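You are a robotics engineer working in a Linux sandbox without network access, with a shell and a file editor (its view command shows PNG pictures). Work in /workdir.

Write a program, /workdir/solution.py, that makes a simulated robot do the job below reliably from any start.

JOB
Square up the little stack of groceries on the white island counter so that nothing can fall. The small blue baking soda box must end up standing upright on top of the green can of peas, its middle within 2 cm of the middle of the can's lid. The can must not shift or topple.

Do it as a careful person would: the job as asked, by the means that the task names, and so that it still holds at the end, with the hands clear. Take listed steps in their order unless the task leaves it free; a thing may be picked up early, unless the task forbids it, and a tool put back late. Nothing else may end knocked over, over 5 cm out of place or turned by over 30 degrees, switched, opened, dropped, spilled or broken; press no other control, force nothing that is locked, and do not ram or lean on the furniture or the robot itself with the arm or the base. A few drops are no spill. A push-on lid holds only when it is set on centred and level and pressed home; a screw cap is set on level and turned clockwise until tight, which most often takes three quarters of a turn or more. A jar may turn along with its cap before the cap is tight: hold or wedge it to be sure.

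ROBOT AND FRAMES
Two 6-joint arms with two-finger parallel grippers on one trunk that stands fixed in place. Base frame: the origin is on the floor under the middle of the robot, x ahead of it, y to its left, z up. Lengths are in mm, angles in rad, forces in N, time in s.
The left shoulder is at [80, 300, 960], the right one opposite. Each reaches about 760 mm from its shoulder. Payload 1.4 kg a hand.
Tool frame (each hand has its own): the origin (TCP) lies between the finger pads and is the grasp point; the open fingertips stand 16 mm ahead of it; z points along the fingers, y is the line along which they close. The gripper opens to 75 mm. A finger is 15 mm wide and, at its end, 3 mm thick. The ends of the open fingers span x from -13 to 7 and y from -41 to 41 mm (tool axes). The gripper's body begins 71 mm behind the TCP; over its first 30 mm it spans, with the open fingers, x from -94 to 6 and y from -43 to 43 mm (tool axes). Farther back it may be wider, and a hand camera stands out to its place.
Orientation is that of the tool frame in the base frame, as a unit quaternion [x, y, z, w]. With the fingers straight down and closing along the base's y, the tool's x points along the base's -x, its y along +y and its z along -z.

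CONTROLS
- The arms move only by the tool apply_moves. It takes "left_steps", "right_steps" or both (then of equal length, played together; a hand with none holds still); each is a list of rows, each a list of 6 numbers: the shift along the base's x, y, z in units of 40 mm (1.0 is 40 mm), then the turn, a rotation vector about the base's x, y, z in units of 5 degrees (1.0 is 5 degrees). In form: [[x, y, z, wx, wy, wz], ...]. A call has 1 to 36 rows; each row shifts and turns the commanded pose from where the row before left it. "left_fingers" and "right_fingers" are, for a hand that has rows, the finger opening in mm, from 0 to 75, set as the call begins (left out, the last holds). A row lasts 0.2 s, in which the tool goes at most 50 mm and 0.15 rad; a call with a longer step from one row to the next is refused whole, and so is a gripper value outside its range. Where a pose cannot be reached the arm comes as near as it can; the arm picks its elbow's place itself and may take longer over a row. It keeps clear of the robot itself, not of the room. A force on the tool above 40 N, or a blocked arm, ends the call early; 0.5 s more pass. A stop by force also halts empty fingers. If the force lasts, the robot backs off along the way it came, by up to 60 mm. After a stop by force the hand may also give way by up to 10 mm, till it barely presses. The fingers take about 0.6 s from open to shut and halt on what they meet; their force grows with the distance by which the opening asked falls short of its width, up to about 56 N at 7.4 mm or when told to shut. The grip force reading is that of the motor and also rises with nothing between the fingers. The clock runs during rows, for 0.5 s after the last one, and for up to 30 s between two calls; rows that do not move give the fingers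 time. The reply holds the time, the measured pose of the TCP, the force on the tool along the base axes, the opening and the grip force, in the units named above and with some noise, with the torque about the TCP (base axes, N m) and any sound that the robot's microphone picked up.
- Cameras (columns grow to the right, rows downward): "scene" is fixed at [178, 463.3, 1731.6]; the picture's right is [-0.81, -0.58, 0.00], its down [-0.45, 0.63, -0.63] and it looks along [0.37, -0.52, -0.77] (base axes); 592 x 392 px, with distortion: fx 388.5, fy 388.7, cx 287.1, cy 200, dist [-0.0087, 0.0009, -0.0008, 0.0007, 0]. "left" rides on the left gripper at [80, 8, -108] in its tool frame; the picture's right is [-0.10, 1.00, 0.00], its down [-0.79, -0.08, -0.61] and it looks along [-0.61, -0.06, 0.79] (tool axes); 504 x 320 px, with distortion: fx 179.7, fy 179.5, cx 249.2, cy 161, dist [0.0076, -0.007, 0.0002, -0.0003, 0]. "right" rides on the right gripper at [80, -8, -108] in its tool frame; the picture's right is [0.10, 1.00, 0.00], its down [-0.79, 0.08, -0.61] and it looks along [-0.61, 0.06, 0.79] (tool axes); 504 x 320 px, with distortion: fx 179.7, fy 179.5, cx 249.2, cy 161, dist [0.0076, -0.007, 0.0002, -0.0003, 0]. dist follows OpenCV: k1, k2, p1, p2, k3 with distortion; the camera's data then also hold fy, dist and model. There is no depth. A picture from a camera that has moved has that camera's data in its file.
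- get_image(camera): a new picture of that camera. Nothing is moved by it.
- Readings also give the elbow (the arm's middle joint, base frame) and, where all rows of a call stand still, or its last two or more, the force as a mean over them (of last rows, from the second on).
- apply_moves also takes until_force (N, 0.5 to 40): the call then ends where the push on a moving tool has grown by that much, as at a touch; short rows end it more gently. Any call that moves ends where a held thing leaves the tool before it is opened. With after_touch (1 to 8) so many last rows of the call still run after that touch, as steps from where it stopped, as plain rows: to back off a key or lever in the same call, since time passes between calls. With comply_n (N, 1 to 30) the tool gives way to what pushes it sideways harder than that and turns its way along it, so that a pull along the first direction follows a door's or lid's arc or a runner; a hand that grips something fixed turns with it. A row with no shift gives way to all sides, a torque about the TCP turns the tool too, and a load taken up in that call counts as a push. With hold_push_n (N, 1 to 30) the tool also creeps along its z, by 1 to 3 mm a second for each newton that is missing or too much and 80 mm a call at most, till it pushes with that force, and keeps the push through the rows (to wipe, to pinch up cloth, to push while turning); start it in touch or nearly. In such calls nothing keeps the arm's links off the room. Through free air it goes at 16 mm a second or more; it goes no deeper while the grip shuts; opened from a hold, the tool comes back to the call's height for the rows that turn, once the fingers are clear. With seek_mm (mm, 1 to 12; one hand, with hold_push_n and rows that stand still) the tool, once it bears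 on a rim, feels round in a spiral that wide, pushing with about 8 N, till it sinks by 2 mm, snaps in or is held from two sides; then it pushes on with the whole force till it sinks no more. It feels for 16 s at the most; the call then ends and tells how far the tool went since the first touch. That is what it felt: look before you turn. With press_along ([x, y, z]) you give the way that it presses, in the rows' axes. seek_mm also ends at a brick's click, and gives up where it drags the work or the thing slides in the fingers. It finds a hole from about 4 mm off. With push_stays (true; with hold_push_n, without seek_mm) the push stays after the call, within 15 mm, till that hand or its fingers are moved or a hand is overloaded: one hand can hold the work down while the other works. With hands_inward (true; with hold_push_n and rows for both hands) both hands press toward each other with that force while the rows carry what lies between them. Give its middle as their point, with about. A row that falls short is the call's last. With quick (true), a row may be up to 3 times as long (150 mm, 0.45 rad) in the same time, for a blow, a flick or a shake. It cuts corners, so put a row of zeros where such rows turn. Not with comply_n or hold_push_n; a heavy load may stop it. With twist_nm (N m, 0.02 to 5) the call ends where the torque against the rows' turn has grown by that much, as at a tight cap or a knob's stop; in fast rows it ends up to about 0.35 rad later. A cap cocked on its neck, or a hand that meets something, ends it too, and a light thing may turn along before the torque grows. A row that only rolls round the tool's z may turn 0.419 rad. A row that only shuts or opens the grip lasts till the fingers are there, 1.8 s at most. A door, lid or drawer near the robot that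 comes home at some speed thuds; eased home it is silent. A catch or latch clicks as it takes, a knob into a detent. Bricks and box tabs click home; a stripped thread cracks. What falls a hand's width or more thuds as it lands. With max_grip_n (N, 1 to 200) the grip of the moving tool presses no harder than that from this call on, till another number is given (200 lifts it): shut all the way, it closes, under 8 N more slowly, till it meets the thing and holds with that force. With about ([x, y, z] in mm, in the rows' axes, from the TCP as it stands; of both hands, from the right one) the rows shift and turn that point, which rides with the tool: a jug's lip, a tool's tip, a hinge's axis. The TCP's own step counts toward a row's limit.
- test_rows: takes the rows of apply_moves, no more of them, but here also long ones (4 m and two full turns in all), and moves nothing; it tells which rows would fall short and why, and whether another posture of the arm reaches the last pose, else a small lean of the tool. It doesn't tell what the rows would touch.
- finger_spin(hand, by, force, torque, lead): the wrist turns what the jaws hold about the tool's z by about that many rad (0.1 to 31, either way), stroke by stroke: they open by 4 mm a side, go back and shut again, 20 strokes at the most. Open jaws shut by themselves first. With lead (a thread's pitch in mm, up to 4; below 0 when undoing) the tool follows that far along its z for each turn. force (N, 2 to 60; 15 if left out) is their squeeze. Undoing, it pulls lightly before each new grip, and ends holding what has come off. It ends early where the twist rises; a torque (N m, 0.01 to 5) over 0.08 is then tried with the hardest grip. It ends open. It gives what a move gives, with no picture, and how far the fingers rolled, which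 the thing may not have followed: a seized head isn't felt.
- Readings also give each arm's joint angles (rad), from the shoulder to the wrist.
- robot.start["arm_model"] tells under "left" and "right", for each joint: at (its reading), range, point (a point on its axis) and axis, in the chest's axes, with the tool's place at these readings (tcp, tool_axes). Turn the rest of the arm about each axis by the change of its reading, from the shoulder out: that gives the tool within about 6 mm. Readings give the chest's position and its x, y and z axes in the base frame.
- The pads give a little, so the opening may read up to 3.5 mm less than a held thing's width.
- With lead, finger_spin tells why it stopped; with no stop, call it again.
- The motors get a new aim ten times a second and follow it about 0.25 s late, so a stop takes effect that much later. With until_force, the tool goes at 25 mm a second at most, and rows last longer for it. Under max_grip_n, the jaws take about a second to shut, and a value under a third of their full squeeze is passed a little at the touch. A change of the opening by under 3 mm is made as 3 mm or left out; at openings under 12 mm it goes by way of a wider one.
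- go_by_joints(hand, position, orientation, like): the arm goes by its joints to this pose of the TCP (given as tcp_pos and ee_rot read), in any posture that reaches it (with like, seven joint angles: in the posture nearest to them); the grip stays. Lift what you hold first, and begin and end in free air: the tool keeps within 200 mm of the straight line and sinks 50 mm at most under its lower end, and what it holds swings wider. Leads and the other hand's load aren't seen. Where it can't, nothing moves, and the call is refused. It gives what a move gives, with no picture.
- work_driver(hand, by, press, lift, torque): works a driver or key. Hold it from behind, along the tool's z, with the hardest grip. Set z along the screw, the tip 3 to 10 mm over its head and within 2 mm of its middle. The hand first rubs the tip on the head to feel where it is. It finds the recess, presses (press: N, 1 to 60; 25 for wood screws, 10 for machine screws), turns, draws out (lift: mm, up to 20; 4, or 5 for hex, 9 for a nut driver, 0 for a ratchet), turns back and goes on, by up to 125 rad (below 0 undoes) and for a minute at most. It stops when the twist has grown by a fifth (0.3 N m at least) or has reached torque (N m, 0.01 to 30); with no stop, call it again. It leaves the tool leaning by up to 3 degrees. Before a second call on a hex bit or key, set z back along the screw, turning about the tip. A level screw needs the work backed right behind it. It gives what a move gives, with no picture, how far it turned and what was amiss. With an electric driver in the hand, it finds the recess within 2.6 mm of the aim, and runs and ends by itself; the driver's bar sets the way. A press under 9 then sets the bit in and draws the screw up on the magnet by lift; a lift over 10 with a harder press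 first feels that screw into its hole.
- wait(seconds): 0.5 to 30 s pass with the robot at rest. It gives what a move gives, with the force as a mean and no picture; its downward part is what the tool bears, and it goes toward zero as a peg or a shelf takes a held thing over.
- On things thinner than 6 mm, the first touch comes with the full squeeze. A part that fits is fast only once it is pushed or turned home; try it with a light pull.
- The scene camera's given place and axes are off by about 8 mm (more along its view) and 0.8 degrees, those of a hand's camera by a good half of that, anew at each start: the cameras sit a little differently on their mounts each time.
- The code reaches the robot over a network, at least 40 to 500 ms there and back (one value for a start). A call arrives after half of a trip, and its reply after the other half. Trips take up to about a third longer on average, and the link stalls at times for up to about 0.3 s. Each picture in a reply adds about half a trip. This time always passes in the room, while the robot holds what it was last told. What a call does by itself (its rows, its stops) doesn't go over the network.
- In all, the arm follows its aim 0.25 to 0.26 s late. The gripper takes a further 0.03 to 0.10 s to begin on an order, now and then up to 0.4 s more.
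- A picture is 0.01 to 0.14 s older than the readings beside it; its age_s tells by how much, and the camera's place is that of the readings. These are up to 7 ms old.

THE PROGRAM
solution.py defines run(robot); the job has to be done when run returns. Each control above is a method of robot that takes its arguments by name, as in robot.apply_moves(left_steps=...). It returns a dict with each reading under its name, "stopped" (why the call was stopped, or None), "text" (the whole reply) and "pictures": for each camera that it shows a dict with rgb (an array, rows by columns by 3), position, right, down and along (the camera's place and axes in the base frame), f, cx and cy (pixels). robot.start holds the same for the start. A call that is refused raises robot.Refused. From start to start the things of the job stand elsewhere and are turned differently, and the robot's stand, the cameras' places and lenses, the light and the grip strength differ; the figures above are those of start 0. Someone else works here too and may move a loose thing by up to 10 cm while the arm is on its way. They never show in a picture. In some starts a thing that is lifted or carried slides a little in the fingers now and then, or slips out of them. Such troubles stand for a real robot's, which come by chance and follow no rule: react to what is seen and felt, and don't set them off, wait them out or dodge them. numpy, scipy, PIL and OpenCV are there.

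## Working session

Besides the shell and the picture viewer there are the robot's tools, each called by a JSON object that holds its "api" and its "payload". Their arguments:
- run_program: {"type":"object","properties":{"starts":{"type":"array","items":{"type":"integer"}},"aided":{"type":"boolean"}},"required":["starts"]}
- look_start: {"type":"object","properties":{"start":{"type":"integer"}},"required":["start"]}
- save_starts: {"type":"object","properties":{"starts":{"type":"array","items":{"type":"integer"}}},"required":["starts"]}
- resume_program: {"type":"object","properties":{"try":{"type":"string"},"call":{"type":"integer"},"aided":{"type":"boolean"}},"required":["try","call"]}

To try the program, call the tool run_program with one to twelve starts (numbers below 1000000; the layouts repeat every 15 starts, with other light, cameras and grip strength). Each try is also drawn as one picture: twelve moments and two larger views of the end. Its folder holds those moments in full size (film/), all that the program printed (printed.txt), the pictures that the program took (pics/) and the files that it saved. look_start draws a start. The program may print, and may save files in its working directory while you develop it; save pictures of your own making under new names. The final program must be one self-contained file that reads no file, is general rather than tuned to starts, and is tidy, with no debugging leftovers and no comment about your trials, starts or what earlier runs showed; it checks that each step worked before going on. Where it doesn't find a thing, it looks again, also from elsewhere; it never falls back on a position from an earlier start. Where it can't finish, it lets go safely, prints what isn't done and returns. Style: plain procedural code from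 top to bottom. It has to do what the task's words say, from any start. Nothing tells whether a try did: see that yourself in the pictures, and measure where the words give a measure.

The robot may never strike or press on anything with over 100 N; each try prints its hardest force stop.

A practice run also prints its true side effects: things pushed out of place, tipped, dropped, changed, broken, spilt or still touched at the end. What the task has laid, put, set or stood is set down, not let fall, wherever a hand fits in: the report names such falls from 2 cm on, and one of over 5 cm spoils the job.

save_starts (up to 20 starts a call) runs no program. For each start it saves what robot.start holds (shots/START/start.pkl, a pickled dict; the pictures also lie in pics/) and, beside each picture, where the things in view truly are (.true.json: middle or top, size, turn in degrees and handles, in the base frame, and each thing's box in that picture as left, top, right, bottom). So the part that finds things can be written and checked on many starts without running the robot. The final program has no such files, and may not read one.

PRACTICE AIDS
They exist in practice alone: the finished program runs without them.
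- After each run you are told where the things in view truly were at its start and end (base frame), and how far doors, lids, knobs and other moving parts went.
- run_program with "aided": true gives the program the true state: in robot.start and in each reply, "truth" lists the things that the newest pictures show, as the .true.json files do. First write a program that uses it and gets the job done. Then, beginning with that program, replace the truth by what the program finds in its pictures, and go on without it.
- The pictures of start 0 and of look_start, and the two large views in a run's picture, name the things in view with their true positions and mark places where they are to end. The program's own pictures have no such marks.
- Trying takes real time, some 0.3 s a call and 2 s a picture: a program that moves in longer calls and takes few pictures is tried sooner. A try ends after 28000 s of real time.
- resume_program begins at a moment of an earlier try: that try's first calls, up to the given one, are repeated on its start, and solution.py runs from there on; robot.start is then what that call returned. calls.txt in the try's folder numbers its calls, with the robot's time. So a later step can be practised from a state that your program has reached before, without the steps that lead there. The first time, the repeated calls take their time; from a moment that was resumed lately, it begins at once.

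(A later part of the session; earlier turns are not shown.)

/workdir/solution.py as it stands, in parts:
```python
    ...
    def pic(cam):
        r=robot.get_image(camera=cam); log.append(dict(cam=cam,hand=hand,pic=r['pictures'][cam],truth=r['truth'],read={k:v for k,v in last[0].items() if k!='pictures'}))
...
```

View /workdir/dev/a.png

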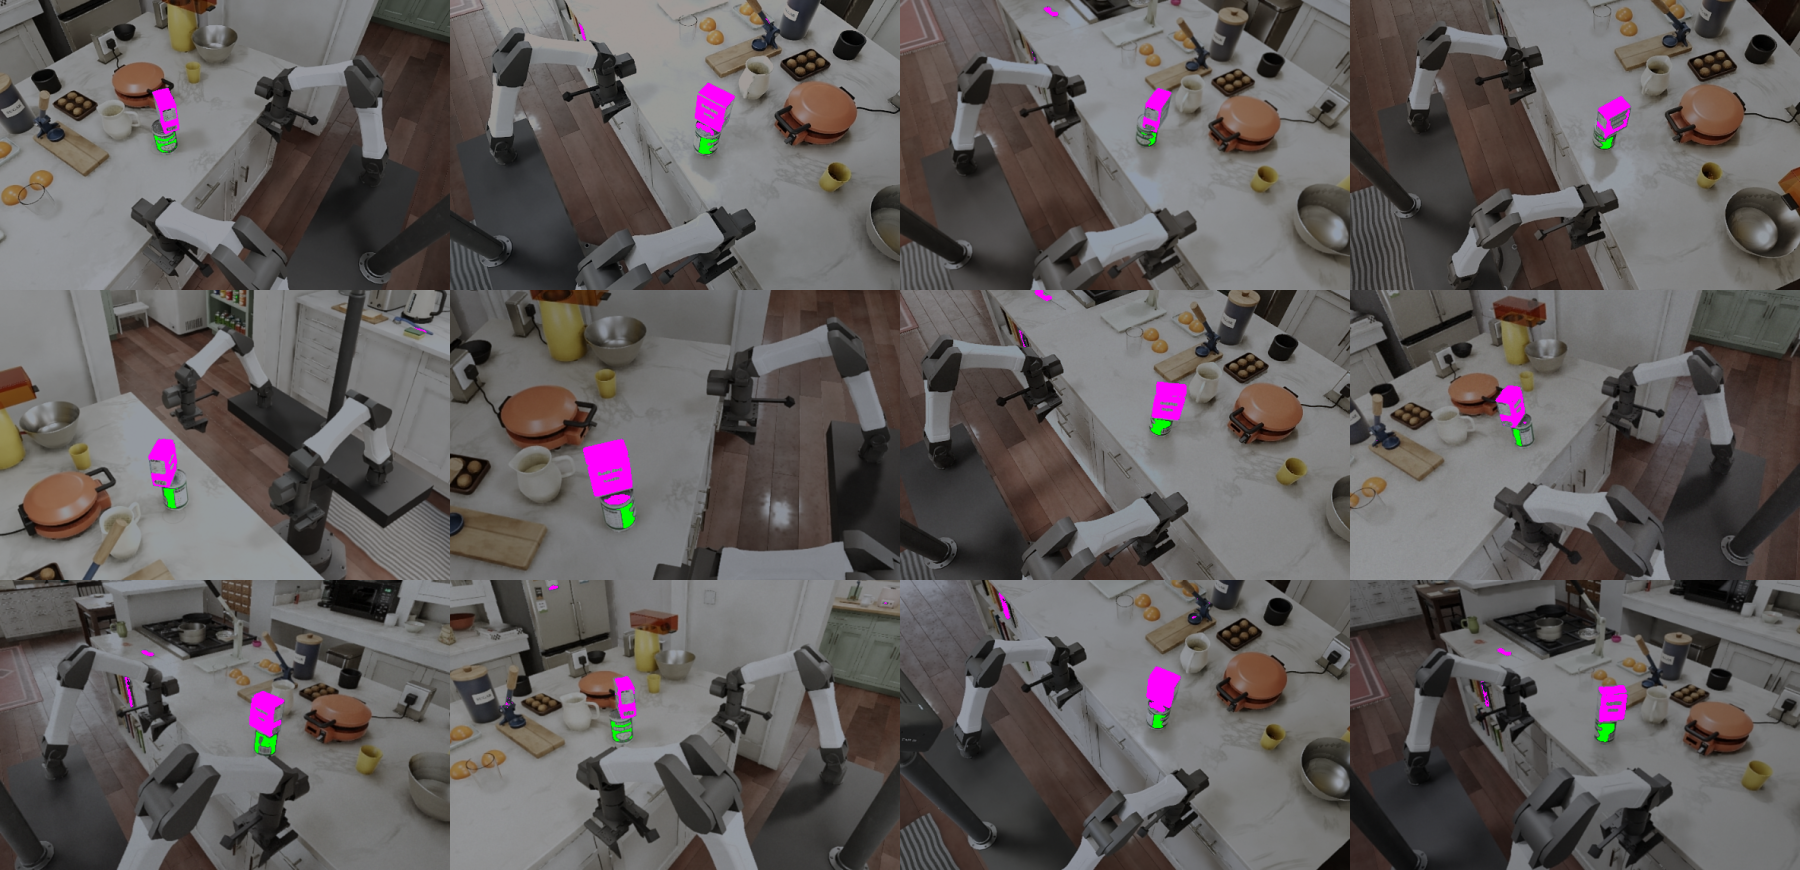

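View /workdir/dev/m.png

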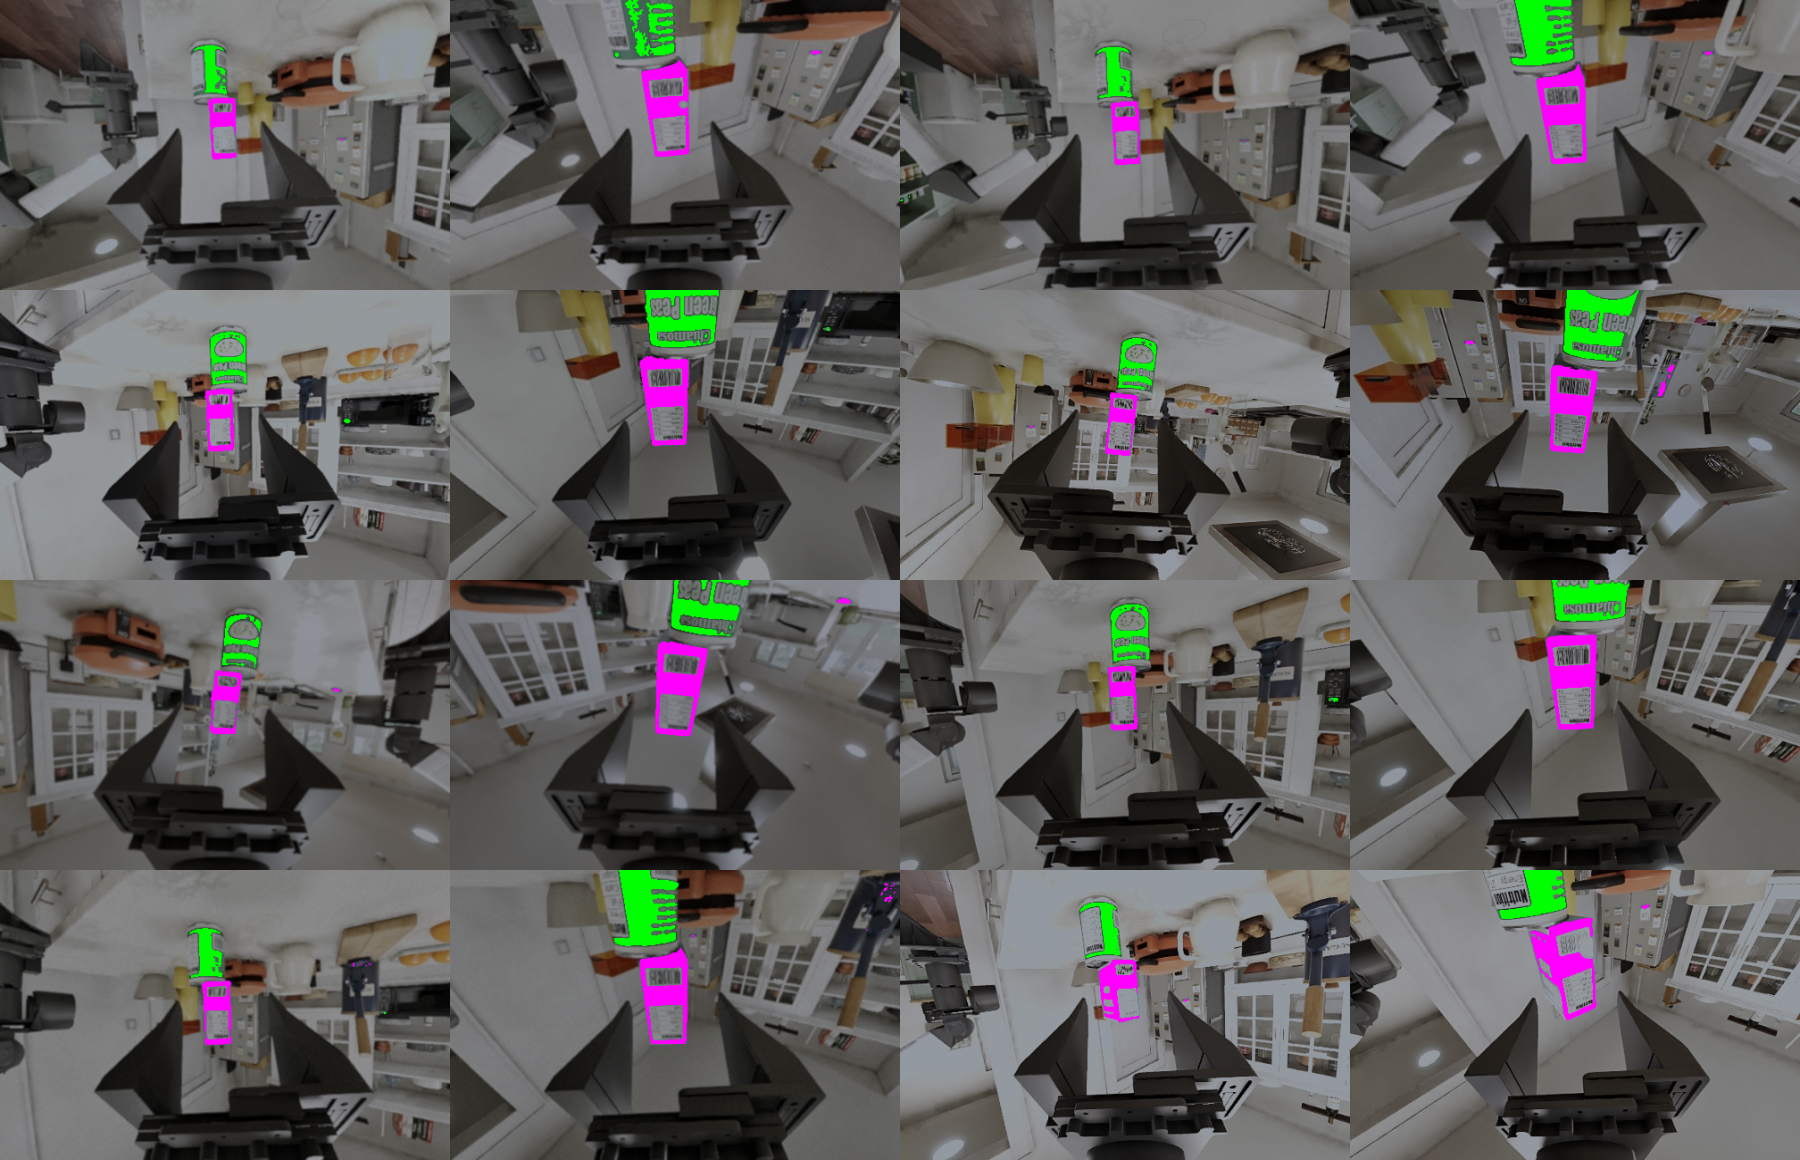

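```bash
cd /workdir; cat > dev/vis.py <<'E'
import itertools

import cv2
import numpy as np
from scipy.ndimage import gaussian_filter1d, map_coordinates
from scipy.optimize import least_squares
from scipy.spatial.transform import Rotation

# Sizes of the things, mm. Box axes: long side, thin side, up.
BOX_HALF = np.array([42.5, 25.0, 57.5])
CAN_RADIUS = 37.5
CAN_HEIGHT = 111.0
LABEL_TOP = 9.0        # the green label begins this far under the lid
LABEL_FOOT = 102.0     # and ends this far under it
COUNTER_HEIGHT = 910.0
BOX_CORNERS = np.array(list(itertools.product((-1, 1), repeat=3))) * BOX_HALF
UP = np.array([0.0, 0.0, 1.0])


def unit(v):
    return v / np.linalg.norm(v, axis=-1, keepdims=True)


def turn(rotvec):
    return Rotation.from_rotvec(rotvec).as_matrix()


def turn_between(start, end):
    """Rotation vector, in base axes, that takes one set of axes to the other."""
    return Rotation.from_matrix(end @ start.T).as_rotvec()


def project(pic, points):
    """Pixels of base-frame points."""
    d = np.asarray(points) - pic["position"]
    depth = np.maximum(d @ pic["along"], 5.0)
    x, y = d @ pic["right"] / depth, d @ pic["down"] / depth
    k1, k2, p1, p2, k3 = pic.get("dist", np.zeros(5))
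    r2 = np.minimum(x * x + y * y, 3.0)
    gain = 1 + r2 * (k1 + r2 * (k2 + r2 * k3))
    u = x * gain + 2 * p1 * x * y + p2 * (r2 + 2 * x * x)
    v = y * gain + p1 * (r2 + 2 * y * y) + 2 * p2 * x * y
    return np.stack([pic["cx"] + pic["f"] * u, pic["cy"] + pic.get("fy", pic["f"]) * v], -1)


def ray(pic, pixel):
    x, y = (pixel[0] - pic["cx"]) / pic["f"], (pixel[1] - pic["cy"]) / pic["f"]
    return unit(pic["along"] + x * pic["right"] + y * pic["down"])


def colour_maps(pic):
    """White-balanced maps of how blue, how green and how bright each pixel is."""
    image = np.asarray(pic["rgb"], np.float32)
    high, low = image.max(2), image.min(2)
    grey = (low >= np.percentile(low, 40)) & (high < 250) & (high - low < 0.3 * high)
    if grey.sum() > 500:
        cast = np.median(image[grey], 0)
        image = image * (cast[1] / cast) ** np.clip((255 - low[..., None]) / 30, 0, 1)
    r, g, b = cv2.split(cv2.GaussianBlur(image, (0, 0), 0.7))
    blue = (b - r > 0.12 * b + 6) & (g - r > 0.4 * (b - r)) & (g - r < 0.95 * (b - r)) & (b > 80)
    green = (g - r > 0.17 * g + 4) & (g - b > 0.10 * g + 2) & (b > r - 0.1 * g) & (g > 35)
    return {"box": np.maximum(np.minimum(b - r, 2.2 * (g - r)), 0) * (b > g - 10), "box_mask": blue,
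            "can": np.maximum(np.minimum(g - r, 1.5 * (g - b)), 0), "can_mask": green,
            "bright": np.maximum(np.maximum(r, g), b)}


def blobs(mask, gap, least):
    """Pixels of each patch of the mask, largest first; gaps of that width are bridged."""
    joined = cv2.dilate(mask.astype(np.uint8), np.ones((gap, gap), np.uint8))
    count, labels = cv2.connectedComponents(joined)
    sizes = np.bincount(labels[mask], minlength=count)
    return [np.argwhere(mask & (labels == k))[:, ::-1].astype(float)
            for k in np.argsort(-sizes)[:5] if sizes[k] >= least]


def standing_stack(box, axes, offset):
    """A stack whose can lies under the box, shifted by offset along the box's sides."""
    return {"box": box, "axes": axes, "up": axes[:, 2],
            "lid": box + axes @ [offset[0], offset[1], -BOX_HALF[2]]}


def can_offset(stack):
    """Middle of the lid from the middle of the box's underside, in the box's axes."""
    return stack["axes"].T @ (stack["lid"] - stack["box"]) + [0, 0, BOX_HALF[2]]


def can_points(stack, spokes, depths):
    """Points on the can's wall, given by their rough directions and depths under the lid."""
    up = stack["up"]
    flat = unit(spokes - np.outer(spokes @ up, up))
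    return stack["lid"] + CAN_RADIUS * flat - np.outer(depths, up)


def rough_box(pic, pixels, guess, yaws, slack):
    """Box poses whose outlines wrap these pixels, best first, with their misfit."""
    angles = np.linspace(0, 2 * np.pi, 36, endpoint=False)
    directions = np.stack([np.cos(angles), np.sin(angles)])
    seen = (pixels @ directions).max(0)
    scale = max(1.0, 0.015 * np.ptp(pixels, axis=0).max())

    def axes(x):
        return turn(x[3] * guess["up"]) @ guess["axes"]

    def misfit(x):
        outline = (project(pic, x[:3] + BOX_CORNERS @ axes(x).T) @ directions).max(0)
        return np.append((outline - seen) / scale, (x - [*guess["box"], 0]) / slack)

    sight = ray(pic, (pixels.min(0) + pixels.max(0)) / 2)
    start = pic["position"] + sight * np.linalg.norm(guess["box"] - pic["position"])
    fits = [least_squares(misfit, [*start, yaw], loss="soft_l1", x_scale=[50, 50, 50, 1], max_nfev=30)
            for yaw in yaws]
    return [(fit.cost, fit.x[:3], axes(fit.x)) for fit in sorted(fits, key=lambda fit: fit.cost)]


def rough_can(pic, maps, box, axes):
    """The offset at which the label of a can under this box covers the most green, and how much."""
    rows, columns = np.nonzero(maps["can_mask"])
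    near = standing_stack(box, axes, (0, 0))
    angles = np.linspace(0, 2 * np.pi, 24, endpoint=False)
    spokes = np.tile(np.column_stack([np.cos(angles), np.sin(angles), 0 * angles]), (2, 1))
    wall = can_points(near, spokes, np.repeat([LABEL_TOP, LABEL_FOOT], 24))
    ...
E
python - <<'E'
import pickle,cv2,numpy as np
L=pickle.load(open('/workdir/runs/003_start5/log.pkl','rb'))
a=L[3]['pic']['rgb'][::-1,::-1,::-1][120:320,170:330]; b=L[0]['pic']['rgb'][::-1,::-1,::-1][110:310,170:330]
L=pickle.load(open('/workdir/runs/003_start2/log.pkl','rb'))
c=L[3]['pic']['rgb'][::-1,::-1,::-1][120:320,210:370]
cv2.imwrite('/workdir/dev/m.png',cv2.resize(np.hstack([a,b,c]),None,fx=3.5,fy=3.5,interpolation=cv2.INTER_CUBIC))
E
```

```text
(no output)
```

View /workdir/dev/m.png

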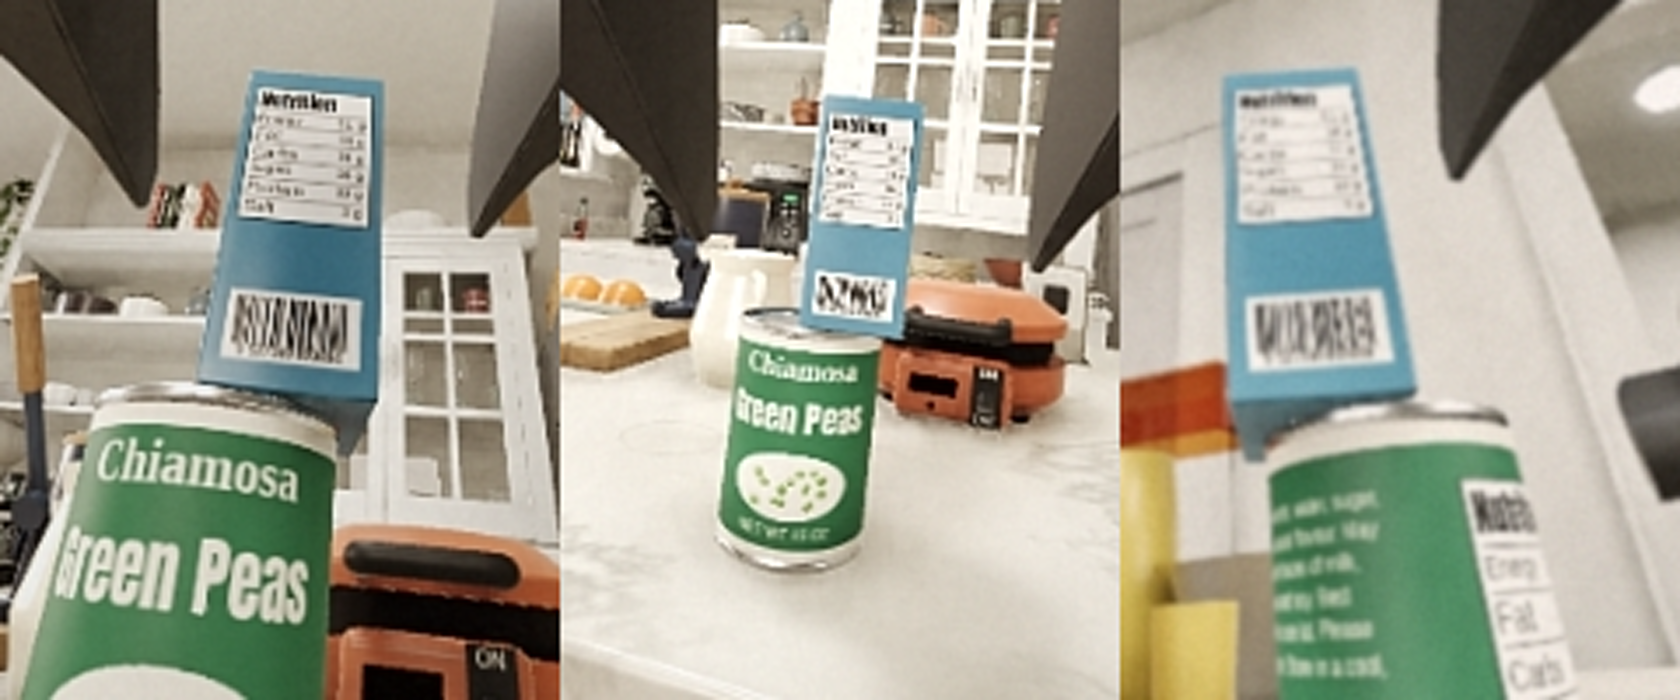

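```bash
cd /workdir; python - <<'E'
s=open('dev/vis.py').read()
s=s[:s.index('def rough_can')]
s+='''def behind_box(pic, stack, points):
    """Which of the points the box hides from the camera."""
    eye = (pic["position"] - stack["box"]) @ stack["axes"]
    step = (points - stack["box"]) @ stack["axes"] - eye
    step = np.where(np.abs(step) < 1e-6, 1e-6, step)
    a, b = (-BOX_HALF - 2 - eye) / step, (BOX_HALF + 2 - eye) / step
    enter, leave = np.minimum(a, b).max(-1), np.maximum(a, b).min(-1)
    return (enter < leave) & (enter < 1)


def behind_can(pic, stack, points):
    """Which of the points the can hides from the camera."""
    along = np.linspace(0.4, 1.0, 40)[:, None, None]
    d = pic["position"] + along * (points - pic["position"]) - stack["lid"]
    height = d @ stack["up"]
    radius = np.linalg.norm(d - height[..., None] * stack["up"], axis=-1)
    return ((height < -0.3) & (height > -CAN_HEIGHT) & (radius < CAN_RADIUS + 2)).any(0)


def in_picture(pic, pixels, margin):
    height, width = pic["rgb"].shape[:2]
    return ((pixels >= margin) & (pixels <= np.array([width, height]) - 1 - margin)).all(-1)


def facing_spokes(pic, stack, fractions):
    """Directions on the can's wall, from one outline (-1) over its near side to the other (1)."""
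    d = pic["position"] - stack["lid"]
    d = d - (d @ stack["up"]) * stack["up"]
    angles = np.asarray(fractions) * np.arccos(min(CAN_RADIUS / np.linalg.norm(d), 0.9))
    return np.outer(np.cos(angles), unit(d)) + np.outer(np.sin(angles), np.cross(stack["up"], unit(d)))


def rough_can(pic, maps, stack):
    """The stack with its can shifted so that its label wraps the green under the box, or None."""
    across, down = np.meshgrid(np.linspace(-1, 1, 11), np.linspace(LABEL_TOP, LABEL_FOOT, 24))
    wall = can_points(stack, facing_spokes(pic, stack, across.ravel()), down.ravel())
    region = np.zeros(maps["can_mask"].shape, np.uint8)
    cv2.fillConvexPoly(region, cv2.convexHull(project(pic, wall).astype(np.int32)), 1)
    patches = [p for p in blobs(maps["can_mask"], 5, 25)
               if region[p[:, 1].astype(int), p[:, 0].astype(int)].mean() > 0.2]
    if not patches:
        return None
    angles = np.linspace(0, 2 * np.pi, 24, endpoint=False)
    directions = np.stack([np.cos(angles), np.sin(angles)])
    seen = (np.vstack(patches) @ directions).max(0)
    steps = np.arange(-48, 49, 3.0)
    shifts = np.array(list(itertools.product(steps, steps))) @ stack["axes"][:, :2].T
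    points = wall + shifts[:, None]
    pixels = project(pic, points)
    shown = in_picture(pic, pixels, -2) & ~behind_box(pic, stack, points)
    outline = np.where(shown[..., None], pixels @ directions, -1e4).max(1)
    misfit = (outline - seen) * np.linalg.norm(stack["lid"] - pic["position"]) / pic["f"]
    cost = np.log1p((misfit / 3) ** 2).sum(1) + np.minimum(misfit, 0).sum(1) * -0.1
    return dict(stack, lid=stack["lid"] + shifts[np.argmin(cost)])


def box_outline(pic, stack):
    """Points along the box's outline in its own axes, and their outward normals in the picture."""
    eye = (pic["position"] - stack["box"]) @ stack["axes"]
    middle = project(pic, stack["box"])
    points, normals = [], []
    for run in range(3):
        i, j = (run + 1) % 3, (run + 2) % 3
        for si, sj in itertools.product((-1, 1), repeat=2):
            if (si * eye[i] > BOX_HALF[i]) == (sj * eye[j] > BOX_HALF[j]):
                continue
            ends = np.zeros((2, 3))
            ends[:, i], ends[:, j], ends[:, run] = si * BOX_HALF[i], sj * BOX_HALF[j], [-BOX_HALF[run], BOX_HALF[run]]
            a, b = project(pic, stack["box"] + ends @ stack["axes"].T)
            count = int(np.clip(np.linalg.norm(b - a) / 2, 2, 30))
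            normal = unit(np.array([b[1] - a[1], a[0] - b[0]]))
            points += list(ends[0] + np.outer(np.linspace(0.08, 0.92, count), ends[1] - ends[0]))
            normals += [normal * np.sign(normal @ (a - middle))] * count
    return np.array(points), np.array(normals)


def can_outline(pic, stack):
    """Spokes and depths along the border of the can's label, and their outward normals in the picture."""
    arc, side = np.linspace(-0.85, 0.85, 25), np.linspace(LABEL_TOP + 3, LABEL_FOOT - 3, 25)
    one, none = np.ones(25), np.zeros(25)
    across = np.concatenate([arc, arc, -one, one])
    depths = np.concatenate([LABEL_TOP * one, LABEL_FOOT * one, side, side])
    on_arc = np.concatenate([one, one, none, none])
    spokes = facing_spokes(pic, stack, across)
    pixels = project(pic, can_points(stack, spokes, depths))
    further = can_points(stack, facing_spokes(pic, stack, across + 0.01 * on_arc), depths + 1 - on_arc)
    normals = unit((project(pic, further) - pixels)[:, ::-1] * [1, -1])
    inner = can_points(stack, facing_spokes(pic, stack, across * on_arc), depths + np.concatenate([one, -one, none, none]))
    outward = np.sign((normals * (pixels - project(pic, inner))).sum(1))
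    return spokes, depths, normals * outward[:, None]


def edge_pixels(pic, maps, name, pixels, normals, span):
    """Where the thing's colour ends along each normal, and whether such an edge was found."""
    offsets = np.arange(-span - 3, span + 3.1, 0.5)
    grid = pixels[:, None] + offsets[:, None] * normals[:, None]

    def profile(image):
        return map_coordinates(image.astype(np.float32), [grid[..., 1], grid[..., 0]], order=1, mode="nearest")

    fall = -gaussian_filter1d(profile(maps[name]), 1.0, axis=1, order=1)
    mask = profile(maps[name + "_mask"])
    beyond = np.cumsum(mask[:, ::-1], 1)[:, ::-1]
    inner = np.arange(6, len(offsets) - 6)
    inside = np.max([mask[:, inner - k] for k in range(1, 6)], 0)
    peak = (fall[:, inner] >= fall[:, inner - 1]) & (fall[:, inner] > fall[:, inner + 1]) & (fall[:, inner] > 1.5)
    score = peak * (inside > 0.5) * np.sqrt(np.abs(fall[:, inner])) / (1 + beyond[:, inner + 5] / 3)
    score = score / (1 + (offsets[inner] / span) ** 2)
    rows, best = np.arange(len(pixels)), inner[score.argmax(1)]
    before, at, after = fall[rows, best - 1], fall[rows, best], fall[rows, best + 1]
    offset = offsets[best] + 0.25 * (before - after) / np.minimum(before - 2 * at + after, -1e-6)
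    return pixels + offset[:, None] * normals, (score.max(1) > 0) & (beyond[rows, best + 5] < 6)


def shifted(stack, x):
    """The stack after small moves: box shift, box turn, can shift, can turn."""
    return {"box": stack["box"] + x[:3], "axes": turn(x[3:6]) @ stack["axes"],
            "lid": stack["lid"] + x[6:9], "up": turn(x[9:12]) @ stack["up"]}


def refine(pic, maps, stack, expected):
    """Fit box and can to their edges in the picture. expected(stack) gives the misfit of what else is known.

    The result also tells which share of each outline in view was found where the fit puts it.
    """
    coarse = max(3.0, 5.0 * pic["f"] / np.linalg.norm(stack["box"] - pic["position"]))
    for span in (coarse, coarse, max(2.5, coarse / 2), 2.5, 2.0):
        corners, box_normals = box_outline(pic, stack)
        spokes, depths, can_normals = can_outline(pic, stack)

        def model(s):
            return np.vstack([s["box"] + corners @ s["axes"].T, can_points(s, spokes, depths)])

        points, count = model(stack), len(corners)
        pixels, normals = project(pic, points), np.vstack([box_normals, can_normals])
        hidden = np.concatenate([behind_can(pic, stack, points[:count]), behind_box(pic, stack, points[count:])])
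        shown = ~hidden & in_picture(pic, pixels, 3)
        box_edge, box_found = edge_pixels(pic, maps, "box", pixels[:count], box_normals, span)
        can_edge, can_found = edge_pixels(pic, maps, "can", pixels[count:], can_normals, span)
        edges, used = np.vstack([box_edge, can_edge]), np.concatenate([box_found, can_found]) & shown
        width = max(0.6, span / 4)

        def misses(s):
            return ((project(pic, model(s)) - edges) * normals).sum(1)

        def misfit(x):
            s = shifted(stack, x)
            miss = misses(s)[used] / width
            return np.concatenate([0.6 * np.sign(miss) * np.sqrt(np.log1p(miss ** 2)), expected(s), x * 1e-3])

        fit = least_squares(misfit, np.zeros(12), x_scale=np.tile(np.repeat([1, 0.01], 3), 2), max_nfev=12, ftol=1e-4)
        stack = shifted(stack, fit.x)
    good = used & (np.abs(misses(stack)) < 1.0)
    stack["box_share"] = good[:count].sum() / max(shown[:count].sum(), 10)
    stack["can_share"] = good[count:].sum() / max(shown[count:].sum(), 20)
    stack["dbg"] = (edges, used, good, project(pic, model(stack)), shown)
    return stack


def resting(stack):
    """Misfit of the box standing flat on the lid."""
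    return np.append(can_offset(stack)[2] / 0.3, (stack["axes"][:, 2] - stack["up"]) / 0.002)


def is_sound(stack):
    return stack is not None and stack["box_share"] > 0.55 and stack["can_share"] > 0.3


def best_fit(fits):
    return max(fits, key=lambda s: 2 * s["box_share"] + s["can_share"], default=None)


def find_in_scene(pic):
    """The standing stack as the fixed camera sees it, or None."""
    maps = colour_maps(pic)
    height = COUNTER_HEIGHT + CAN_HEIGHT + BOX_HALF[2]

    def expected(s):
        return np.concatenate([resting(s), (s["up"] - UP) / 0.008, [(s["box"][2] - height) / 3]])

    fits = []
    for pixels in blobs(maps["box_mask"], 3, 120):
        sight = ray(pic, pixels.mean(0))
        if sight[2] > -0.1:
            continue
        guess = standing_stack(pic["position"] + sight * (height - pic["position"][2]) / sight[2], np.eye(3), (0, 0))
        poses = rough_box(pic, pixels, guess, np.radians([0, 45, 90, 135]), [200, 200, 2, 100])
        tried = []
        for cost, box, axes in poses:
            if cost > 2 * poses[0][0] + 5 or any(abs(axes[:, 0] @ other) > 0.99 for other in tried):
                continue
            tried.append(axes[:, 0])
            stack = rough_can(pic, maps, standing_stack(box, axes, (0, 0)))
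            if stack is not None:
                fits.append(refine(pic, maps, stack, expected))
    return best_fit(fits)


def find_from_hand(pic, guess):
    """The standing stack as a hand's camera sees it, or None."""
    maps = colour_maps(pic)

    def expected(s):
        return np.concatenate([resting(s), (s["up"] - guess["up"]) / 0.05, (s["box"] - guess["box"]) / 50,
                               (s["axes"][:, 0] - guess["axes"][:, 0]) / 0.1])

    fits = []
    for pixels in blobs(maps["box_mask"], 5, 150):
        cost, box, axes = rough_box(pic, pixels, guess, [0.0], [100, 100, 30, 0.05])[0]
        stack = rough_can(pic, maps, standing_stack(box, axes, (0, 0)))
        if stack is not None:
            fits.append(refine(pic, maps, stack, expected))
    return best_fit(fits)
'''
open('dev/vis.py','w').write(s)
E
cat > dev/tv.py <<'E'
import sys,pickle,json,glob,time,numpy as np,cv2
sys.path.insert(0,'/workdir/dev')
import vis as V
np.set_printoptions(precision=1,suppress=True,linewidth=200)
def truth(things):
    T={x['name']:x for x in things}; b=T['food box']; c=T['food can']
    R=V.turn(np.radians(b['yaw'])*V.UP); box=np.array(b['centre'],float)+[0,0,0.5]
    return dict(box=box,axes=R,up=V.UP,lid=np.array([*c['centre'][:2],1021.]))
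def draw(pic,s,size=300,flip=False):
    im=pic['rgb'][...,::-1].copy()
    if s is None: return cv2.resize(im,(size,size))
    e,used,good,m,shown=s['dbg']; mm=m[shown]; c=(mm.min(0)+mm.max(0))/2; h=np.ptp(mm,axis=0).max()*0.6; k=size/2/h
    M=np.array([[k,0,size/2-k*c[0]],[0,k,size/2-k*c[1]]])
    if flip: M=np.array([[-k,0,size/2+k*c[0]],[0,-k,size/2+k*c[1]]])
    o=cv2.warpAffine(im,M,(size,size),flags=cv2.INTER_CUBIC)
    T=lambda p:tuple(int(round(v)) for v in M@[p[0],p[1],1])
    for p in m[shown]: cv2.circle(o,T(p),1,(0,0,255),-1)
    for p in e[used&~good]: cv2.circle(o,T(p),1,(0,255,255),-1)
    return o
def report(tag,s,t,dt):
    if s is None: print(tag,'NONE'); return None
    dy=np.degrees(np.arctan2(t['axes'][:,1]@s['axes'][:,0],t['axes'][:,0]@s['axes'][:,0])); fl=1 if abs(dy)<90 else -1; dy=(dy+90)%180-90
    do=V.can_offset(s)[:2]*fl-V.can_offset(t)[:2]
    tilt=np.degrees(s['up']@t['axes'][:,:2])
    line=f"{tag} dpos {s['box']-t['box']} dyaw {dy:.1f} tilt {tilt} doff {do} share {s['box_share']:.2f} {s['can_share']:.2f} {dt:.1f}s"
    return line,np.r_[s['box']-t['box'],dy,do,s['box_share'],s['can_share']]
def sheet(out,cols,name='dev/m.png'):
    while len(out)%cols: out.append(out[0]*0)
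    cv2.imwrite(name,np.vstack([np.hstack(out[i:i+cols]) for i in range(0,len(out),cols)]))
if __name__=='__main__':
    out=[];A=[]
    if sys.argv[1]=='s':
        for k in sorted(int(d.split('/')[1]) for d in glob.glob('shots/*')):
            pic=pickle.load(open(f'shots/{k}/start.pkl','rb'))['pictures']['scene']; t=truth(json.load(open(f'shots/{k}/pics/000_scene.true.json'))['things'])
            t0=time.time(); s=V.find_in_scene(pic); r=report(k,s,t,time.time()-t0); out.append(draw(pic,s))
            if r: print(r[0]); A.append(r[1])
    else:
        for d in sorted(glob.glob('runs/003_start*')):
            if d[-2:] in ('10','13'): continue
            for i,l in enumerate(pickle.load(open(d+'/log.pkl','rb'))):
                if l['cam']=='scene': continue
                t=truth(l['truth']); t0=time.time(); s=V.find_from_hand(l['pic'],t); r=report(d[9:]+f' {i}',s,t,time.time()-t0); out.append(draw(l['pic'],s,flip=True))
                if r: print(r[0]); A.append(r[1])
    A=np.array(A); np.set_printoptions(precision=2); print('mean',A.mean(0),'\nsd',A.std(0)); sheet(out[:30],6)
E
python dev/tv.py s; cp dev/m.png dev/a.png; python dev/tv.py h
```

```text
0 dpos [13.9  1.4 -1. ] dyaw -1.0 tilt [-0.1  0.3] doff [1.1 1. ] share 0.83 0.85 0.3s
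1 dpos [16.5 -8.9 -4.8] dyaw -0.8 tilt [0.1 0.5] doff [-0.5  6.1] share 0.99 0.37 0.5s
2 dpos [12.2  6.8 -1.7] dyaw 0.8 tilt [-0.1  0.1] doff [-2.6  5.6] share 0.63 0.32 0.4s
3 dpos [-1.1  9.  -1.1] dyaw -1.7 tilt [-0.  -0.2] doff [0.1 2.7] share 0.55 0.35 0.3s
4 dpos [ 3.8 -4.1 -3.2] dyaw -1.5 tilt [-0.2  0.2] doff [-1.3 -1.3] share 0.84 0.55 0.2s
5 dpos [15.7 16.2 -1.9] dyaw 0.1 tilt [-0.  -0.5] doff [-0.2 -0.2] share 0.72 0.34 0.2s
6 dpos [ 4.3 21.2 -3.4] dyaw 1.6 tilt [0.2 0.1] doff [-2.3  3.1] share 0.73 0.40 0.2s
7 dpos [-2.5  0.9 -8.2] dyaw -0.7 tilt [0.4 0.7] doff [0.3 3. ] share 0.96 0.31 0.6s
8 dpos [ 8.1 23.7 -0. ] dyaw -0.6 tilt [ 0.2 -0. ] doff [-3.6 -0.5] share 1.00 0.36 0.2s
9 dpos [-4.8 10.8 -2.4] dyaw -1.5 tilt [-0.   0.2] doff [2.7 1.6] share 0.79 0.45 0.3s
10 dpos [-3.4  3.8 -3.7] dyaw -0.1 tilt [ 0.  -0.3] doff [ 0.8 -2.3] share 0.69 0.67 0.3s
11 dpos [-5.9  5.1 -2.4] dyaw 3.0 tilt [ 0.1 -0. ] doff [-2.8  2.1] share 0.68 0.44 0.2s
12 dpos [15.1 10.4 -1.4] dyaw -0.5 tilt [-0.  -0.1] doff [-0.4 -1.8] share 0.95 0.46 0.2s
13 dpos [-17.3 -19.4  -6.1] dyaw 4.3 tilt [ 0.  -0.1] doff [-4.1  5.9] share 0.61 0.66 0.3s
14 dpos [-4.   7.4 -2.9] dyaw -1.1 tilt [-0.2 -0.2] doff [2.6 2.9] share 0.55 0.71 0.3s
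15 dpos [ -8.6 -21.3  -0.9] dyaw -5.9 tilt [-0.2  0. ] doff [-0.3  3.5] share 0.74 0.85 0.2s
16 dpos [22.3 13.5 -1.3] dyaw -5.0 tilt [-0.1  0.2] doff [0.2 1.1] share 0.66 0.35 0.6s
17 dpos [ 6.7  2.4 -1.1] dyaw -0.2 tilt [-0.   0.3] doff [8.2 4. ] share 0.50 0.18 0.6s
18 dpos [-1.6 15.6 -0.5] dyaw -0.9 tilt [-0.1 -0.2] doff [0.6 0.2] share 0.67 0.61 0.3s
19 dpos [ -7.2 -15.2  -2.1] dyaw 5.0 tilt [-0.1 -0.1] doff [ 2.5 -2.3] share 0.47 0.40 0.2s
mean [ 3.12  3.97 -2.5  -0.33  0.05  1.73  0.73  0.48] 
sd [10.14 12.24  1.94  2.5   2.65  2.56  0.16  0.18]
start1 0 dpos [-4.4 -8.1  9.9] dyaw 0.3 tilt [6.4 2.8] doff [12.   3.1] share 0.89 0.57 0.3s
start1 2 dpos [-6.6 -6.6  6.2] dyaw -1.3 tilt [1.  2.8] doff [-10.4   0.4] share 0.77 0.68 0.2s
start1 3 dpos [ 1.9 -5.9  8.4] dyaw 7.8 tilt [1.2 2.3] doff [-14.1   7.1] share 0.75 0.57 0.2s
start11 0 dpos [ 14.  -16.1 -10.9] dyaw -4.4 tilt [ 1.2 -1. ] doff [9.5 6.3] share 0.62 0.64 0.2s
start11 2 dpos [10.  -6.1 -5.2] dyaw -2.4 tilt [ 4.1 -0.7] doff [-172.2  -77.5] share 0.65 0.06 0.2s
start11 3 dpos [13.8 -3.5 -6.8] dyaw 3.1 tilt [-1. -2.] doff [-26.8  -9.8] share 0.45 0.72 0.2s
start2 0 dpos [-3.3  0.5 16.1] dyaw -0.6 tilt [5.8 2.8] doff [11.2  1. ] share 1.00 0.52 0.2s
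start2 2 dpos [-8.6  2.1 12.4] dyaw 1.1 tilt [1.8 2.7] doff [-8.2  2.6] share 0.94 0.67 0.2s
start2 3 dpos [-11.4   0.9   9.9] dyaw -1.1 tilt [2.6 2.7] doff [-0.1  0.1] share 0.91 0.67 0.2s
start3 0 dpos [ 0.8  3.6 24. ] dyaw 0.9 tilt [-6.8  0.9] doff [-7.5 -1.6] share 0.99 0.86 0.2s
start3 2 dpos [-5.2 -0.5 19. ] dyaw -1.5 tilt [-3.1  0.8] doff [9.2 1.4] share 0.94 0.96 0.3s
start3 3 dpos [-6.8  0.2 19. ] dyaw -1.9 tilt [-3.6  0.3] doff [1.5 0.7] share 0.89 0.93 0.2s
start4 0 dpos [  1.8 -13.3   3.4] dyaw -1.5 tilt [-4.3 -2.2] doff [-8.9  0.1] share 1.00 0.88 0.2s
start4 2 dpos [ 1.4 -9.9  2.1] dyaw -0.9 tilt [-1.5 -3.1] doff [-3.5 -0.2] share 0.82 0.89 0.2s
start4 3 dpos [ 2.  -7.8  3.7] dyaw -0.4 tilt [-0.9 -3.4] doff [-204.9  -47.4] share 0.69 0.00 0.2s
start5 0 dpos [ 1.7  8.  11.2] dyaw 1.4 tilt [-4.7 -1.9] doff [-8.  -1.2] share 1.00 0.83 0.2s
start5 2 dpos [-2.1  2.1  8.2] dyaw 1.8 tilt [ 1.8 -0.3] doff [14.2  1.1] share 0.87 0.87 0.2s
start5 3 dpos [-0.4  0.6 11.2] dyaw 0.8 tilt [-2.2 -0.5] doff [1.5 0. ] share 0.89 0.73 0.2s
start6 0 dpos [-5.3  6.7  3.7] dyaw 1.8 tilt [-5.5 -0.9] doff [-8.4 -0.4] share 0.94 0.84 0.2s
start6 2 dpos [-6.1  1.1 -2.1] dyaw -0.2 tilt [-0.3  0.5] doff [8.3 2.9] share 0.74 0.91 0.2s
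start6 3 dpos [-2.8  3.1 -0.9] dyaw 1.1 tilt [-1.1  0.6] doff [5.1 0.5] share 0.92 0.79 0.2s
start7 0 dpos [ 3.3  9.2 33.7] dyaw 1.1 tilt [-1.3 -0.4] doff [15.7  0.7] share 1.00 0.69 0.2s
start7 2 dpos [-3.9  4.4 33.6] dyaw -0.9 tilt [-4.2 -1.1] doff [12.1  1.6] share 0.94 0.83 0.2s
start7 3 dpos [-7.   2.6 36.6] dyaw -0.2 tilt [-3.8 -1.2] doff [11.3 -0.1] share 0.87 0.75 0.2s
start8 0 dpos [-0.2  0.4 -4. ] dyaw 4.0 tilt [-3.  -2.1] doff [-6.5 -4.2] share 0.90 0.85 0.2s
start8 2 dpos [ 1.3 -2.  -3.4] dyaw -1.1 tilt [-4.8 -2.6] doff [-14.2  -0.5] share 1.00 0.73 0.2s
start8 3 dpos [ 1.7  1.9 -7.6] dyaw -0.4 tilt [-1.2 -3.2] doff [ 0.  -0.3] share 0.93 0.97 0.2s
start9 0 dpos [-20.9  -7.4  23.5] dyaw -2.2 tilt [-3.8  3.3] doff [-43.7   1.6] share 0.94 0.63 0.2s
start9 2 dpos [-18.9  -2.   22.1] dyaw -0.9 tilt [3.8 3.3] doff [-11.8   1.4] share 0.73 0.58 0.2s
start9 3 dpos [-10.   -3.4  31.7] dyaw 6.6 tilt [5.2 3.3] doff [-57.2   8.4] share 0.72 0.69 0.2s
mean [ -2.34  -1.5   10.29   0.34 -16.49  -3.4    0.86   0.71] 
sd [ 7.62  5.93 13.08  2.48 48.88 16.55  0.13  0.22]
```

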